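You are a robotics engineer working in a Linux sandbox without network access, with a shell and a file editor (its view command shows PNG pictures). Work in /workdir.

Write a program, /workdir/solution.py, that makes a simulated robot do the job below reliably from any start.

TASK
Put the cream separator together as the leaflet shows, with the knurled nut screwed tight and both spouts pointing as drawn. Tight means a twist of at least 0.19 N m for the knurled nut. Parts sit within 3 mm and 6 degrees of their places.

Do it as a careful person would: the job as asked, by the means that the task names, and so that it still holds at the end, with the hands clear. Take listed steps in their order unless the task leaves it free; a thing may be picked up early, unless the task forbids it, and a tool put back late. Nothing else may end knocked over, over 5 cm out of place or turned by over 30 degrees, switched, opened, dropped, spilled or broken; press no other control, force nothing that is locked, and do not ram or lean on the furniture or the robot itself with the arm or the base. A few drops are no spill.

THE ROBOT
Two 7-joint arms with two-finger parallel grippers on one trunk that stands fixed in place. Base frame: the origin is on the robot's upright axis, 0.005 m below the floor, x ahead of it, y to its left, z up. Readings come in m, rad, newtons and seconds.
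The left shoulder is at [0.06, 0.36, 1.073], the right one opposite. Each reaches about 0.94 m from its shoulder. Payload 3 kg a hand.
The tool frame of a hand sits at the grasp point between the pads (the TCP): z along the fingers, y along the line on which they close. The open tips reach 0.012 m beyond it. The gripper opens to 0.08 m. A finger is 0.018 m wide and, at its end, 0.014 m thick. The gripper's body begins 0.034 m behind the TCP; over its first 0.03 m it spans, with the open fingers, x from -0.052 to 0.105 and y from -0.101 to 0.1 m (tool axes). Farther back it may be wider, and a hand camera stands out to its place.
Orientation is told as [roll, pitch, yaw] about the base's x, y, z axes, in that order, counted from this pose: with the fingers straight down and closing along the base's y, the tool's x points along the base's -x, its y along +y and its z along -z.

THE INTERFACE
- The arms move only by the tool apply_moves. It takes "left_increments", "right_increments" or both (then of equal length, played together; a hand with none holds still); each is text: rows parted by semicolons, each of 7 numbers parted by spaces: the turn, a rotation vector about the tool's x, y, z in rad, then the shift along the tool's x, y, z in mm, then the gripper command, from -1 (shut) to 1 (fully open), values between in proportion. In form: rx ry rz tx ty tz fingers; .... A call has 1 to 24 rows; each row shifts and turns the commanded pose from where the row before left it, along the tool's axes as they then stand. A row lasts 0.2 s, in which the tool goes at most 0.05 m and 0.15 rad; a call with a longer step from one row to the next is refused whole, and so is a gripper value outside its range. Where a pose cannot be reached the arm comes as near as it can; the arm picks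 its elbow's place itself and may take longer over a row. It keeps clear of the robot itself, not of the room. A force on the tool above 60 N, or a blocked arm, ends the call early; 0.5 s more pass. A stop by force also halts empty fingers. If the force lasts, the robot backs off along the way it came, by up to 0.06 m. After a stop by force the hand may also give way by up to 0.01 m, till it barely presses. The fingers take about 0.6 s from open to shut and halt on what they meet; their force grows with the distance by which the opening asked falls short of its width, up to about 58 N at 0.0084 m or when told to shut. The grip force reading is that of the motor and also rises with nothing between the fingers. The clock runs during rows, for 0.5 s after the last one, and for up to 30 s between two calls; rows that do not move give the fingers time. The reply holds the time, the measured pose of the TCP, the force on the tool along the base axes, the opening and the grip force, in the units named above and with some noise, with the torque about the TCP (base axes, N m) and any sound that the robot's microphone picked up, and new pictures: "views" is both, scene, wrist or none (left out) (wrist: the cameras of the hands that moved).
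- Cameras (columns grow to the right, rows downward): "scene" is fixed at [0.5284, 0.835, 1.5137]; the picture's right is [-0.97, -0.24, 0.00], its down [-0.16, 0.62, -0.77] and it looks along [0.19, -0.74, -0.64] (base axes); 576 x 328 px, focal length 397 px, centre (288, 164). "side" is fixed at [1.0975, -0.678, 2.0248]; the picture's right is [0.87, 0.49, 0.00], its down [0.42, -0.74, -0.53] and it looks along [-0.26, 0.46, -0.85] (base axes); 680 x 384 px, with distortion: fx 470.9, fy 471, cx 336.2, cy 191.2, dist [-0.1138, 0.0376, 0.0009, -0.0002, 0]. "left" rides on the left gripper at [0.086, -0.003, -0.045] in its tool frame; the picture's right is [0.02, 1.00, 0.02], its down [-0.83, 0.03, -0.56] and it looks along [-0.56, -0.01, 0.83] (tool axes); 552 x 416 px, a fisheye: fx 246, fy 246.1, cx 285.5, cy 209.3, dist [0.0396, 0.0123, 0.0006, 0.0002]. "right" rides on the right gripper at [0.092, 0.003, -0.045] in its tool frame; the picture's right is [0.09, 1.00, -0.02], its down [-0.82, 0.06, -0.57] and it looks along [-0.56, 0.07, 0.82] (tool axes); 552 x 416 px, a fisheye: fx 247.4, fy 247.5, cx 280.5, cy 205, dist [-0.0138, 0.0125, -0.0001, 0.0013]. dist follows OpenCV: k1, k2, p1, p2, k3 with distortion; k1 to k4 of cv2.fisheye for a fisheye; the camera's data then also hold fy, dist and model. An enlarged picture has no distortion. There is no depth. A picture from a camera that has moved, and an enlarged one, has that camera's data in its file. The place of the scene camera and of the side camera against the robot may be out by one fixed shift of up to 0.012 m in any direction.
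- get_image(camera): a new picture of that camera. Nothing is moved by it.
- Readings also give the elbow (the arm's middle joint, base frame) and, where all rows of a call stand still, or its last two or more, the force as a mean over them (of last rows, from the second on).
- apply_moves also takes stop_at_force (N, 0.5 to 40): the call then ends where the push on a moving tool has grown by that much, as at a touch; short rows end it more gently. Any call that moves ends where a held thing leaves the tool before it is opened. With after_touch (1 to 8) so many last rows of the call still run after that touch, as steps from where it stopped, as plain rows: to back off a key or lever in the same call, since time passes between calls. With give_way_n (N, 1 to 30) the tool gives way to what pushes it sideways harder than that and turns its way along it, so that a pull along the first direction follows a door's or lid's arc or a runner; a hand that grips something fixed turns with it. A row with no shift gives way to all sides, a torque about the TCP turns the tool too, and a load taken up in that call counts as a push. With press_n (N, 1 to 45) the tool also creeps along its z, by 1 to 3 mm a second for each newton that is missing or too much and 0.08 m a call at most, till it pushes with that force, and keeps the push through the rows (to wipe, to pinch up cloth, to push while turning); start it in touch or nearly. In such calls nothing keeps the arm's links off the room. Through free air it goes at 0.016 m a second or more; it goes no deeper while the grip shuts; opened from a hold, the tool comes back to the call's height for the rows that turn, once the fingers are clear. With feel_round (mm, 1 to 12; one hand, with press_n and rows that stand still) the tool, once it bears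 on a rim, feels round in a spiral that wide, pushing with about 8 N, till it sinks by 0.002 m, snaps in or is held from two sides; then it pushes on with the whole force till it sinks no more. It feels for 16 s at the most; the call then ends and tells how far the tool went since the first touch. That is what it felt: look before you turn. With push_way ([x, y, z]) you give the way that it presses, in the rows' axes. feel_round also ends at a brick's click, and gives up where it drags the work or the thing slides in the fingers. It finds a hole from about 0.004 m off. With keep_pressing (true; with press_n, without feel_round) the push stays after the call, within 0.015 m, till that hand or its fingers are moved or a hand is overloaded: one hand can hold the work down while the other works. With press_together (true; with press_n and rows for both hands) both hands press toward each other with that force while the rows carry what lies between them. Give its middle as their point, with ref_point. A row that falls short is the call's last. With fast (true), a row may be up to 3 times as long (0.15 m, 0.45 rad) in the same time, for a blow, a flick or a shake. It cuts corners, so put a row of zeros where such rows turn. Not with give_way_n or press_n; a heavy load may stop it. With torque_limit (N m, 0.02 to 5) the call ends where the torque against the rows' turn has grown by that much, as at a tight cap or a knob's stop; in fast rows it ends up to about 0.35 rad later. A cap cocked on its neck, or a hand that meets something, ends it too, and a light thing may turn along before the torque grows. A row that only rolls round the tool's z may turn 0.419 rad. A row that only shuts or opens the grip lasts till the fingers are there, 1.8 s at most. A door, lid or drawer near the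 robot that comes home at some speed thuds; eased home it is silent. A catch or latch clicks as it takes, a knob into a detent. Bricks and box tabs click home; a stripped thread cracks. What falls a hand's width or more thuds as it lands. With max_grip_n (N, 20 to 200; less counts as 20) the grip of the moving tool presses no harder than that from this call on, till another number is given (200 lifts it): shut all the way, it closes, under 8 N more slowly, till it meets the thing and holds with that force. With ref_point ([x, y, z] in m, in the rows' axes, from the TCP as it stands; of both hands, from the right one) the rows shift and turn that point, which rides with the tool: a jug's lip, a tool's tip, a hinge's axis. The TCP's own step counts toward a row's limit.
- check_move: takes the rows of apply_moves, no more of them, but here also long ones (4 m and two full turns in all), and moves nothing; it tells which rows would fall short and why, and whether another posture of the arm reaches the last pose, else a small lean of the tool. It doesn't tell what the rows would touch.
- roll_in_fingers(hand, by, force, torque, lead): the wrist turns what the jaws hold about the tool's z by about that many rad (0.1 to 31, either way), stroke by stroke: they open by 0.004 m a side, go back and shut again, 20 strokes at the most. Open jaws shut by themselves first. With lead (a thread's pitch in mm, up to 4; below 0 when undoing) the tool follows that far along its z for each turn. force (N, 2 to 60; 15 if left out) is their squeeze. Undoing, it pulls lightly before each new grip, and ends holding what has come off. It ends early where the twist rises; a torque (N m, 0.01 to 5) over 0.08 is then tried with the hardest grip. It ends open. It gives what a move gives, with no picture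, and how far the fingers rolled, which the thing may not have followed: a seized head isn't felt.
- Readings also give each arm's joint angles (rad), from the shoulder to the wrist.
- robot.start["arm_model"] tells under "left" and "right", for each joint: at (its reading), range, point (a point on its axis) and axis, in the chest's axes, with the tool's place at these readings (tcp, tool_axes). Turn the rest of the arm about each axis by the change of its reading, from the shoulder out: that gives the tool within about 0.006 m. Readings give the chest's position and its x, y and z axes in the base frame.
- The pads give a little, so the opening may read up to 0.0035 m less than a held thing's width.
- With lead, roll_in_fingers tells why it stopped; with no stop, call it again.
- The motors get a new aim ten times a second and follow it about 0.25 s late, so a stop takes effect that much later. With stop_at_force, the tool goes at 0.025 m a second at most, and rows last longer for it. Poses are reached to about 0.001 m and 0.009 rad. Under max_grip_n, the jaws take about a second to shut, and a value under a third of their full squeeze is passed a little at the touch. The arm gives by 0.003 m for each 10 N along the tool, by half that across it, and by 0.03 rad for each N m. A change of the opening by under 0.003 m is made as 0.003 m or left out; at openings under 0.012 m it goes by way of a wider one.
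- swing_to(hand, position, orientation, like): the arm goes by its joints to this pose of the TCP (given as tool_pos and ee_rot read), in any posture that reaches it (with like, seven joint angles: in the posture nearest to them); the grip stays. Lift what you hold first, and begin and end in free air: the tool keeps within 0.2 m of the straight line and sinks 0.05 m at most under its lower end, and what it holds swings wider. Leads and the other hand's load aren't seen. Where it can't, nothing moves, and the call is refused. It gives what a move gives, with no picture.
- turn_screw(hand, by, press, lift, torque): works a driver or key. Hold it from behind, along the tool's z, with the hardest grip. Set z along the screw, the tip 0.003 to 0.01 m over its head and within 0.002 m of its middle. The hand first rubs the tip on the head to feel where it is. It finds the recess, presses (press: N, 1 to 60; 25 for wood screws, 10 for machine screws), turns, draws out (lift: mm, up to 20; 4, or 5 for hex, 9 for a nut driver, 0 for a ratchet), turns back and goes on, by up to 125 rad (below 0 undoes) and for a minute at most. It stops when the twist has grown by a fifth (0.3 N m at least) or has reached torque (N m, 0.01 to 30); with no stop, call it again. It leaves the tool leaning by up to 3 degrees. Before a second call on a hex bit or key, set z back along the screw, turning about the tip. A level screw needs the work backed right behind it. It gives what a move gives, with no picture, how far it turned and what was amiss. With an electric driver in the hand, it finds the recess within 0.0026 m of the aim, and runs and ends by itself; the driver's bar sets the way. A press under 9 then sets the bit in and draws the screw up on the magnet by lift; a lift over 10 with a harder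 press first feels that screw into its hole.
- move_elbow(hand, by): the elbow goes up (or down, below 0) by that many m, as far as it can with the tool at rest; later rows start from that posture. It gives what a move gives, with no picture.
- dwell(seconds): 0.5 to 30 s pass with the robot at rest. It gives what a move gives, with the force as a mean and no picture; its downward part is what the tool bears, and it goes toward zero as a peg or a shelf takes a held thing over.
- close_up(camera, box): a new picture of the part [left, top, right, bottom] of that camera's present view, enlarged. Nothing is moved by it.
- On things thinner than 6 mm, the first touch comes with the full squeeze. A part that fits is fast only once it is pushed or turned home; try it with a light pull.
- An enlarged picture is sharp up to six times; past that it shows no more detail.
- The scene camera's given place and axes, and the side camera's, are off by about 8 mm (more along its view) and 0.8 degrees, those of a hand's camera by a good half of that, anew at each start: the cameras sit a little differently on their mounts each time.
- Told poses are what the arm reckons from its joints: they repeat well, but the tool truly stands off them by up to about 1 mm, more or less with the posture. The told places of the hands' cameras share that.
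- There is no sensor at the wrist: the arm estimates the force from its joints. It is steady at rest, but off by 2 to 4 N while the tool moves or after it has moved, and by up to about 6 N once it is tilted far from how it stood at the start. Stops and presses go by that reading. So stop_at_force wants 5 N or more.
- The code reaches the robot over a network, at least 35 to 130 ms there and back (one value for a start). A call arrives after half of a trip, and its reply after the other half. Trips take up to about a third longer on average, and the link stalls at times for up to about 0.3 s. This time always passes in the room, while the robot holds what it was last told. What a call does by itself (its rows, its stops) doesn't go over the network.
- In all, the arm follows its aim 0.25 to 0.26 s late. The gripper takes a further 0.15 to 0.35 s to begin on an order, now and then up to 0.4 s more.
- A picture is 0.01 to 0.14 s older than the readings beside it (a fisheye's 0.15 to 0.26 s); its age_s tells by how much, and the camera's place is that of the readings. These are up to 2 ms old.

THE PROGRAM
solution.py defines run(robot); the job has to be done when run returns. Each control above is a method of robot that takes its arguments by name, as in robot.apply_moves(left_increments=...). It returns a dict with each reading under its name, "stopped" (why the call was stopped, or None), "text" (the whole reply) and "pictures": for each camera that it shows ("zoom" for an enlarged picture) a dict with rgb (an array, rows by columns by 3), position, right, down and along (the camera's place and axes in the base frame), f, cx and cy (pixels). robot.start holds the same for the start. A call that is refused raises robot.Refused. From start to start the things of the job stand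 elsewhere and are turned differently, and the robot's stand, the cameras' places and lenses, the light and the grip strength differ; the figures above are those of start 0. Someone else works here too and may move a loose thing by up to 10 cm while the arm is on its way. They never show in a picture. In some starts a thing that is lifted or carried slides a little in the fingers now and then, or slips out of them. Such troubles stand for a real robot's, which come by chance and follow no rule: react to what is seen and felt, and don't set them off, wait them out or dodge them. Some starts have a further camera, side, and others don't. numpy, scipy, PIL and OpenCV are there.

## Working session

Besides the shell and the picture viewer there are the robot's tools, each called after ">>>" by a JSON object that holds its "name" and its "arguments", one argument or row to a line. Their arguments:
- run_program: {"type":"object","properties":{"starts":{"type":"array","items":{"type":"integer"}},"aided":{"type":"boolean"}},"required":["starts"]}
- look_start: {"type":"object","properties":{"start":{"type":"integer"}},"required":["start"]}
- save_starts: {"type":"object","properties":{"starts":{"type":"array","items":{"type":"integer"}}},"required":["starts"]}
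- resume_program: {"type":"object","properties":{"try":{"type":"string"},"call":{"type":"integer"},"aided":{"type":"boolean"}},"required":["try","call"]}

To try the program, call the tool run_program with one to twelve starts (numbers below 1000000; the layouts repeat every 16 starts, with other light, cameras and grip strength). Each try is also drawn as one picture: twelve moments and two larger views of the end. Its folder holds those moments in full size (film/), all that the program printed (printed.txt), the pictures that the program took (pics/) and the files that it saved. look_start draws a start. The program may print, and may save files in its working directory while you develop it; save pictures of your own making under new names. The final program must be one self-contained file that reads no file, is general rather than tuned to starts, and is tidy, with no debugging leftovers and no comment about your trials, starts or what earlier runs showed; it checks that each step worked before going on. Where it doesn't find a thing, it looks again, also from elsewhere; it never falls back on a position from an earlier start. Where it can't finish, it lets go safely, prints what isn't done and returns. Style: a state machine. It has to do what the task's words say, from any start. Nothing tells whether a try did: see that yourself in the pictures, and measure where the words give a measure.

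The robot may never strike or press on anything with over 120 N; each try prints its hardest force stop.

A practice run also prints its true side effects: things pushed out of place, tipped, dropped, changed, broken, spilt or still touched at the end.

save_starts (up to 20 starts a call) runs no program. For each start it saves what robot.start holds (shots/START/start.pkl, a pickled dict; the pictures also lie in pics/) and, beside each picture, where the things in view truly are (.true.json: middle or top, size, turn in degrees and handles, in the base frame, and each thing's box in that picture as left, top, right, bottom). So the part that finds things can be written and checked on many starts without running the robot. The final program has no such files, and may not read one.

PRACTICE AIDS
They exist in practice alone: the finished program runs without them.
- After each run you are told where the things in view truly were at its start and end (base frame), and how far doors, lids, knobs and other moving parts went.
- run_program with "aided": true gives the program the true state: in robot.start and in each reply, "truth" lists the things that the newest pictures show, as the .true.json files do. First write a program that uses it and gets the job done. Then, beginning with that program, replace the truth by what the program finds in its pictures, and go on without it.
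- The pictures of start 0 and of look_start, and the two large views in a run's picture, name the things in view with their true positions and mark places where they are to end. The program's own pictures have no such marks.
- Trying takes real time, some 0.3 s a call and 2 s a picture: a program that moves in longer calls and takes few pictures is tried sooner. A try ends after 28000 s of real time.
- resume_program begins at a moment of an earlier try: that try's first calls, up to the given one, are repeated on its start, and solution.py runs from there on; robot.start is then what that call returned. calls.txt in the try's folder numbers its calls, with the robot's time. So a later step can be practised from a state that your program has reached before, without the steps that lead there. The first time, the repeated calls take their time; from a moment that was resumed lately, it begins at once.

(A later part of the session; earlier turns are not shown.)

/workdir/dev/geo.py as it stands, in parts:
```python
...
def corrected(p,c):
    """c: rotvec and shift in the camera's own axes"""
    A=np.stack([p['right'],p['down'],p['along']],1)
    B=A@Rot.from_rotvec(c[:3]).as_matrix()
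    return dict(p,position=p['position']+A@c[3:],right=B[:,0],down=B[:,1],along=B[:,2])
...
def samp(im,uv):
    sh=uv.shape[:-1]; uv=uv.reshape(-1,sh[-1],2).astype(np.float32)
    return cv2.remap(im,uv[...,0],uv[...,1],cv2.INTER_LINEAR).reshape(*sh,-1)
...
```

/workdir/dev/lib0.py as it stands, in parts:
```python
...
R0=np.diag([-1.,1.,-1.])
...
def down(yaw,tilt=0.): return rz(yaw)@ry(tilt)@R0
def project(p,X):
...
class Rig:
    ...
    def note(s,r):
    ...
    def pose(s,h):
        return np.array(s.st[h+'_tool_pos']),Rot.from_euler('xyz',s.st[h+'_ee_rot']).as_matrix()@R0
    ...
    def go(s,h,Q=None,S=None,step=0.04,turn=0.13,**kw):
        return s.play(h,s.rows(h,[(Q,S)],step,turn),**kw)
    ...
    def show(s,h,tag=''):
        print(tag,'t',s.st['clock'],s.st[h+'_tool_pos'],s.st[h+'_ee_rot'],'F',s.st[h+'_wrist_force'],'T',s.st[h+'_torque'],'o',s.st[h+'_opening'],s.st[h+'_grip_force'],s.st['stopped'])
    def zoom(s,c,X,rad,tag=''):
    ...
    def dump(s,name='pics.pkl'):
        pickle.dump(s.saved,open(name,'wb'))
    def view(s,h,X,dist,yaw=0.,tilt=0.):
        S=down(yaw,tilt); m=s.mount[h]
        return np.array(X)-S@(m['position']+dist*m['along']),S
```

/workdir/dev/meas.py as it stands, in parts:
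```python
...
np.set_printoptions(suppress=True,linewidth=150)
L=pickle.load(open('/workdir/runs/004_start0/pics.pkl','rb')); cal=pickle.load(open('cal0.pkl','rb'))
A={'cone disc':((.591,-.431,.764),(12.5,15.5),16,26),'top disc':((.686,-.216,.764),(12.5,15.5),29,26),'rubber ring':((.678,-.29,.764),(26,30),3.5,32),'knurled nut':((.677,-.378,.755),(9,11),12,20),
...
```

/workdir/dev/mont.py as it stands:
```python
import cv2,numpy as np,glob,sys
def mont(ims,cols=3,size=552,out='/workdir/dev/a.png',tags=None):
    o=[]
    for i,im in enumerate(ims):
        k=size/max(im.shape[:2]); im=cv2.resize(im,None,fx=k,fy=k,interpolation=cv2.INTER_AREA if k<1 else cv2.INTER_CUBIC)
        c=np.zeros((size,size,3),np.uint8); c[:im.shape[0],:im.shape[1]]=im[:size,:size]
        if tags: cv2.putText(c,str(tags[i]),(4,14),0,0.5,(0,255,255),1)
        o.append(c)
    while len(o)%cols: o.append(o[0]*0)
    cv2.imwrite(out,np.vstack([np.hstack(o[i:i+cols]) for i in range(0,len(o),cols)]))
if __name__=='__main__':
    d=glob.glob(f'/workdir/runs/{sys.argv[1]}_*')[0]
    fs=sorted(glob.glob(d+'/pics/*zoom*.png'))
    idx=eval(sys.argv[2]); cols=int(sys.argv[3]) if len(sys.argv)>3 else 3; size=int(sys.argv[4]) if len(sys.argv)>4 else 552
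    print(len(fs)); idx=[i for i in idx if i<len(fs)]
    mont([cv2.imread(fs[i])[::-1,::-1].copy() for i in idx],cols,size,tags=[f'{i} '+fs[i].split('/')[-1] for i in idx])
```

>>> {"name": "run_program", "arguments": {
  "starts": [0],
  "aided": true
}}

```text
start 0: the program ran to its end; ended at 49 s after 38 calls; force stops 0; side effects: none; picture: runs/008_start0/film.png
truly, at the start (base frame, m): bowl bottom middle [0.596, 0.047, 0.782], turned -91.0 degrees; rubber ring middle [0.678, -0.29, 0.766]; cone disc middle [0.615, -0.208, 0.772], turned -163.0 degrees; cone disc middle [0.607, -0.282, 0.772], turned -16.0 degrees; cone disc middle [0.599, -0.357, 0.772], turned -140.0 degrees; cone disc middle [0.591, -0.431, 0.772], turned -45.0 degrees; top disc middle [0.686, -0.216, 0.778], turned -99.0 degrees; bowl hood middle [0.84, -0.152, 0.77], turned -92.0 degrees; milk spout middle [0.634, 0.315, 0.771], turned -94.0 degrees; cream spout middle [0.887, -0.294, 0.763], turned 75.0 degrees; float chamber middle [0.856, 0.061, 0.768], turned -142.0 degrees; float middle [0.578, 0.174, 0.76], turned -109.0 degrees; milk tank middle [0.849, 0.412, 0.784], turned -86.0 degrees; tap plug middle [0.648, -0.453, 0.796], turned -130.0 degrees; knurled nut middle [0.677, -0.378, 0.761], turned 103.0 degrees; drying board middle [0.639, -0.323, 0.763], turned -96.0 degrees
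truly, at the end (base frame, m): bowl bottom middle [0.725, -0.003, 0.854], turned -83.0 degrees; rubber ring middle [0.678, -0.29, 0.766]; cone disc middle [0.615, -0.208, 0.772], turned -163.0 degrees; cone disc middle [0.607, -0.282, 0.772], turned -16.0 degrees; cone disc middle [0.599, -0.357, 0.772], turned -140.0 degrees; cone disc middle [0.591, -0.431, 0.772], turned -45.0 degrees; top disc middle [0.686, -0.216, 0.778], turned -99.0 degrees; bowl hood middle [0.84, -0.152, 0.77], turned -92.0 degrees; milk spout middle [0.634, 0.315, 0.771], turned -94.0 degrees; cream spout middle [0.887, -0.294, 0.763], turned 75.0 degrees; float chamber middle [0.856, 0.061, 0.768], turned -142.0 degrees; float middle [0.578, 0.174, 0.76], turned -109.0 degrees; milk tank middle [0.849, 0.412, 0.784], turned -86.0 degrees; tap plug middle [0.648, -0.453, 0.796], turned -130.0 degrees; knurled nut middle [0.677, -0.378, 0.761], turned 103.0 degrees; leaflet middle [1.069, 0.094, 0.868], turned -94.0 degrees
3] [-0.01, 0.26, 0.01] 
same [0.5 0.2 0.4] [ 0.  0. -7.] [1.7, -0.4, 0.2] [-0.04, 0.18, -0.02] 
dwell [0.5 0.1 0.3] [ 0.  0. -7.] [1.7, -0.4, 0.0] [-0.03, 0.18, -0.01] 
dwell [0.5 0.1 0.3] [ 0.  0. -7.] [1.7, -0.5, 0.1] [-0.03, 0.18, -0.01] 
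down [-0.2 -0.2 -0.1] [0. 0. 2.] [2.2, -1.4, 3.1] [0.08, 0.26, 0.08] 
down [-0.4  0.   0.2] [0. 0. 2.] [1.3, -1.2, 2.0] [-0.05, 0.09, 0.04] 
down [ 0.4  0.3 -0.1] [0. 0. 2.] [1.4, -1.5, 2.6] [0.01, 0.16, 0.01] 
down [-0.1  0.3 -0.4] [ 0.  0. -7.] [1.0, -0.8, 2.0] [0.02, 0.18, 0.09] 
down [ 0.6 -0.4  0.1] [ 0. -2.  3.] [1.1, -0.3, 3.1] [-0.07, 0.19, 0.07] 
shut [ 0.2 -0.3  0.4] [-2. -2.  3.] [0.9, -0.4, 2.3] [-0.08, 0.16, -0.01] 
over [ 0.7 -0.4  0. ] [ 5. -3. -5.] [-0.8, -0.3, 0.5] [-0.01, 0.04, 0.06] 
over [-0.1 -0.5  0.4] [-5.  3.  3.] [0.5, -0.5, -0.4] [0.1, 0.14, -0.03] 
over [-0.3  0.1 -0.8] [ 5. -3.  4.] [2.1, -1.0, 0.0] [0.17, 0.19, 0.09] 
over [-0.1 -0.2  0.4] [-5.  4. -7.] [2.6, -1.0, 0.6] [0.08, 0.29, 0.07] 
over [ 0.  -0.1  0.2] [ 5. -4.  3.] [1.4, -0.1, 0.9] [-0.04, 0.16, -0.02] 
try [0.3 0.1 3.4] [ 4. -2.  3.] [1.9, -0.1, 1.4] [-0.09, 0.25, 0.19] stopped in row 22 (left hand): the force on the tool changed by as muc
try [0.4 0.2 3.3] [-3.  5. -2.] [1.2, -0.1, 1.9] [0.08, 0.19, 0.06] stopped in row 7 (left hand): the force on the tool changed by as much
try [0.3 0.3 3.4] [ 0.  0. -4.] [-2.0, 2.3, -1.1] [0.22, 0.0, -0.42] 
try [0.2 0.2 3.5] [1. 3. 6.] [-1.2, 1.5, -3.1] [0.25, 0.18, -0.11] 
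try [0.3 0.4 3.8] [ 1. -2. -1.] [3.2, 2.9, -4.4] [0.07, 0.19, -0.89] 
try [-0.8 -0.3  4.1] [0. 0. 3.] [-1.9, 2.4, -2.6] [-0.02, 0.37, -0.66] stopped in row 4 (left hand): the force on the tool changed by as much
try [0.3 0.7 4.2] [-0.  3.  8.] [-1.7, 4.1, -4.3] [-0.05, 0.2, -0.4] stopped in row 5 (left hand): the force on the tool changed by as much
try [0.  0.4 4.3] [ 0.  0. -3.] [-0.9, 4.1, -1.5] [0.03, 0.27, -0.35] stopped in row 5 (left hand): the force on the tool changed by as much
{'name': 'bowl bottom', 'centre': [0.725, -0.003, 0.854], 'size': [0.066, 0.066, 0.074], 'yaw': -83.0, 'tilt': 0, 'foot_top_z': [0.817, 0.891]}
.0, 0.0]
right_wrist_force: [-0.7, -0.9, 0.4]
right_torque: [-0.08, -0.09, 0.28]
right_opening: 0.08
right_grip_force: 0.2
right_joint angles: [-0.028, -0.342, -0.058, 2.358, -0.021, 1.126, -0.073]
right_elbow: [0.031, -0.3642, 1.398]
left joints allow a turn about the tool's z of: [5.411, -0.698]
chest position: [0.0001, 0.0, 1.0728]
chest axes: [[1.0, 0.0, 0.0], [0.0, 1.0, 0.0], [0.0, 0.0, 1.0]]
```

```bash
cd /workdir; python3 - <<'E'
import pickle,numpy as np,sys
sys.path.insert(0,'dev')
from lib0 import *
A=[]
for s in range(16):
    d=pickle.load(open(f'shots/{s}/start.pkl','rb'))
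    for h in ('left','right'):
        p=d['pictures'][h]; R=Rot.from_euler('xyz',d[h+'_ee_rot']).as_matrix()@R0
        A.append(np.r_[R.T@(p['position']-d[h+'_tool_pos']),R.T@p['along'],p['f'],d[h+'_tool_pos'],d[h+'_ee_rot'][2],d['chest position'][2]])
np.set_printoptions(suppress=True,linewidth=150,precision=3)
print(np.min(A,0),np.max(A,0),sep='\n')
E
cat > dev/e6.py <<'E'
def run(robot):
    g=Rig(robot)
    for h,xy in (('left',(.72,.2)),('right',(.6,-.1))):
        g.grip[h]=-.95; g.go(h,[*xy,.9],down(1.57*(h=='right'))); g.go(h,[*xy,.775]); g.go(h,[*xy,.745],step=.002,stop_at_force=6); g.show(h,'table'); g.go(h,[*xy,1.0]); 
        g.go(h,[.675,-.003,.9]);g.go(h,[.675,-.003,.85]); g.go(h,[.675,-.003,.815],step=.002,stop_at_force=6); g.show(h,'rim'); g.go(h,[.675,-.003,1.0]);g.grip[h]=1; g.go(h,[.55,.35*np.sign(xy[1]),1.1],down(0))
    h='right'
    for n,X,rad,vs in (('plug',(.648,-.453,.80),.055,((.873,-.5),(-.698,-.5),(.873,.5))),('cream',(.895,-.26,.765),.09,((-.262,-.6),(-.262,-.05))),('base',(.725,-.003,.79),.1,((0,-.6),))):
        for yaw,t in vs:
            g.go(h,*g.view(h,X,.33,yaw,t)); g.note(robot.dwell(seconds=.5)); g.zoom(h,X,rad,n)
    X=np.array([0.58,0.1,1.15]); m=g.mount['right']
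    g.go(h,[.5,-.3,1.15]); S=down(1.2,-0.98); g.go('right',X+[0,0,.06]-S@(m['position']+0.5*m['along']),S)
    for yaw in (1.2,1.2-1.5708,1.2-3.1416):
        g.go('left',X,down(yaw)); g.note(robot.dwell(seconds=.5)); z=g.zoom('right',X+[0,0,.06],.15,'hand'); z['other']=g.pose('left')
    g.dump()
E
cat dev/lib0.py dev/e6.py > solution.py
```

```text
[  0.081  -0.006  -0.049  -0.626  -0.065   0.778 230.6     0.362  -0.444   1.02   -0.002   1.073]
[  0.094   0.006  -0.04   -0.495   0.068   0.869 272.4     0.668   0.362   1.129   0.002   1.073]
```

>>> {"name": "run_program", "arguments": {
  "starts": [0],
  "aided": true
}}

```text
start 0: the program ran to its end; ended at 77 s after 47 calls; force stops 0; side effects: none; picture: runs/009_start0/film.png
truly, at the start (base frame, m): bowl bottom middle [0.596, 0.047, 0.782], turned -91.0 degrees; rubber ring middle [0.678, -0.29, 0.766]; cone disc middle [0.615, -0.208, 0.772], turned -163.0 degrees; cone disc middle [0.607, -0.282, 0.772], turned -16.0 degrees; cone disc middle [0.599, -0.357, 0.772], turned -140.0 degrees; cone disc middle [0.591, -0.431, 0.772], turned -45.0 degrees; top disc middle [0.686, -0.216, 0.778], turned -99.0 degrees; bowl hood middle [0.84, -0.152, 0.77], turned -92.0 degrees; milk spout middle [0.634, 0.315, 0.771], turned -94.0 degrees; cream spout middle [0.887, -0.294, 0.763], turned 75.0 degrees; float chamber middle [0.856, 0.061, 0.768], turned -142.0 degrees; float middle [0.578, 0.174, 0.76], turned -109.0 degrees; milk tank middle [0.849, 0.412, 0.784], turned -86.0 degrees; tap plug middle [0.648, -0.453, 0.796], turned -130.0 degrees; knurled nut middle [0.677, -0.378, 0.761], turned 103.0 degrees; drying board middle [0.639, -0.323, 0.763], turned -96.0 degrees
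truly, at the end (base frame, m): bowl bottom middle [0.596, 0.047, 0.782], turned -91.0 degrees; rubber ring middle [0.678, -0.29, 0.766]; cone disc middle [0.615, -0.208, 0.772], turned -163.0 degrees; cone disc middle [0.607, -0.282, 0.772], turned -16.0 degrees; cone disc middle [0.599, -0.357, 0.772], turned -140.0 degrees; cone disc middle [0.591, -0.431, 0.772], turned -45.0 degrees; top disc middle [0.686, -0.216, 0.778], turned -99.0 degrees; bowl hood middle [0.84, -0.152, 0.77], turned -92.0 degrees; milk spout middle [0.634, 0.315, 0.771], turned -94.0 degrees; cream spout middle [0.887, -0.294, 0.763], turned 75.0 degrees; float chamber middle [0.856, 0.061, 0.768], turned -142.0 degrees; float middle [0.578, 0.174, 0.76], turned -109.0 degrees; milk tank middle [0.849, 0.412, 0.784], turned -86.0 degrees; tap plug middle [0.648, -0.453, 0.796], turned -130.0 degrees; knurled nut middle [0.677, -0.378, 0.761], turned 103.0 degrees
table t 6.0 [0.719, 0.1998, 0.7576] [0.002, -0.003, 0.002] F [0.6, -0.5, 0.3] T [0.01, 0.08, 0.11] o 0.001 0.1 stopped in row 12 (left hand): the force on the tool changed by as much as was asked; the commanded pose now lies on the row's line, as far along as the tool got
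rim t 13.8 [0.6751, -0.0027, 0.8294] [0.0, 0.0, 0.002] F [2.0, -0.9, 2.4] T [0.04, 0.19, 0.05] o 0.001 0.0 stopped in row 13 (left hand): the force on the tool changed by as much as was asked; the commanded pose now lies on the row's line, as far along as the tool got
table t 25.4 [0.6002, -0.1005, 0.757] [0.002, 0.0, 1.569] F [0.7, 0.1, 1.7] T [0.13, 0.15, 0.12] o 0.002 0.0 stopped in row 12 (right hand): the force on the tool changed by as much as was asked; the commanded pose now lies on the row's line, as far along as the tool got
rim t 32.9 [0.6752, -0.0034, 0.8288] [0.002, 0.0, 1.569] F [1.1, 0.2, 2.8] T [-0.07, 0.31, 0.05] o 0.002 0.2 stopped in row 13 (right hand): the force on the tool changed by as much as was asked; the commanded pose now lies on the row's line, as far along as the tool got
```

```bash
cd /workdir/dev; cat > meas2.py <<'E'
from geo import *
L=pickle.load(open('/workdir/runs/009_start0/pics.pkl','rb')); cal=pickle.load(open('cal0.pkl','rb'))
def rect(p,O,a,b,ar,br,k,step=10):
    A,B=np.meshgrid(np.arange(ar[0],ar[1],1/k),np.arange(br[1],br[0],-1/k))
    uv=project(p,O+(A.reshape(-1,1)*a+B.reshape(-1,1)*b)/1e3).reshape(*A.shape,2)
    im=samp(p['rgb'],uv)[...,::-1].copy()
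    for x in range(-(-ar[0]//step)*step,ar[1],step):
        cv2.putText(im,str(x),(int((x-ar[0])*k)-8,10),0,.33,(0,255,255))
        for y in range(-(-br[0]//step)*step,br[1],step): cv2.circle(im,(int((x-ar[0])*k),int((br[1]-y)*k)),1,(255,255,0),-1)
    for y in range(-(-br[0]//step)*step,br[1],step): cv2.putText(im,str(y),(0,int((br[1]-y)*k)+3),0,.33,(0,255,255))
    return im
P=[corrected(p,cal['right']) for p in L]; Z=np.array([0,0,1.]); d=lambda a:np.array([np.cos(np.radians(a)),np.sin(np.radians(a)),0])
ims=[rect(P[1],np.array([.648,-.4525,.755]),d(50),Z,(-50,50),(-8,92),5),rect(P[2],np.array([.648,-.4525,.835]),d(50),d(140),(-30,30),(-30,30),500/60,5),
 rect(P[3],np.array([.8782,-.3268,.745])+d(165)*.012,d(75),Z,(30,140),(-30,80),500/110),rect(P[4],np.array([.8782,-.3268,.745+.025]),d(75),d(165),(30,140),(-55,55),500/110),
 rect(P[5],np.array([.7252,-.0032,.745]),d(90),Z,(-100,100),(-60,140),2.5)]
for p,ax in zip(P[6:],(1,0,1)):
    Q,R=p['other']; ims.append(rect(p,Q,R[:,ax],Z,(-140,140),(-30,250),500/280,20))
mont(ims,4,500)
E
python3 meas2.py
```

```text
(no output)
```

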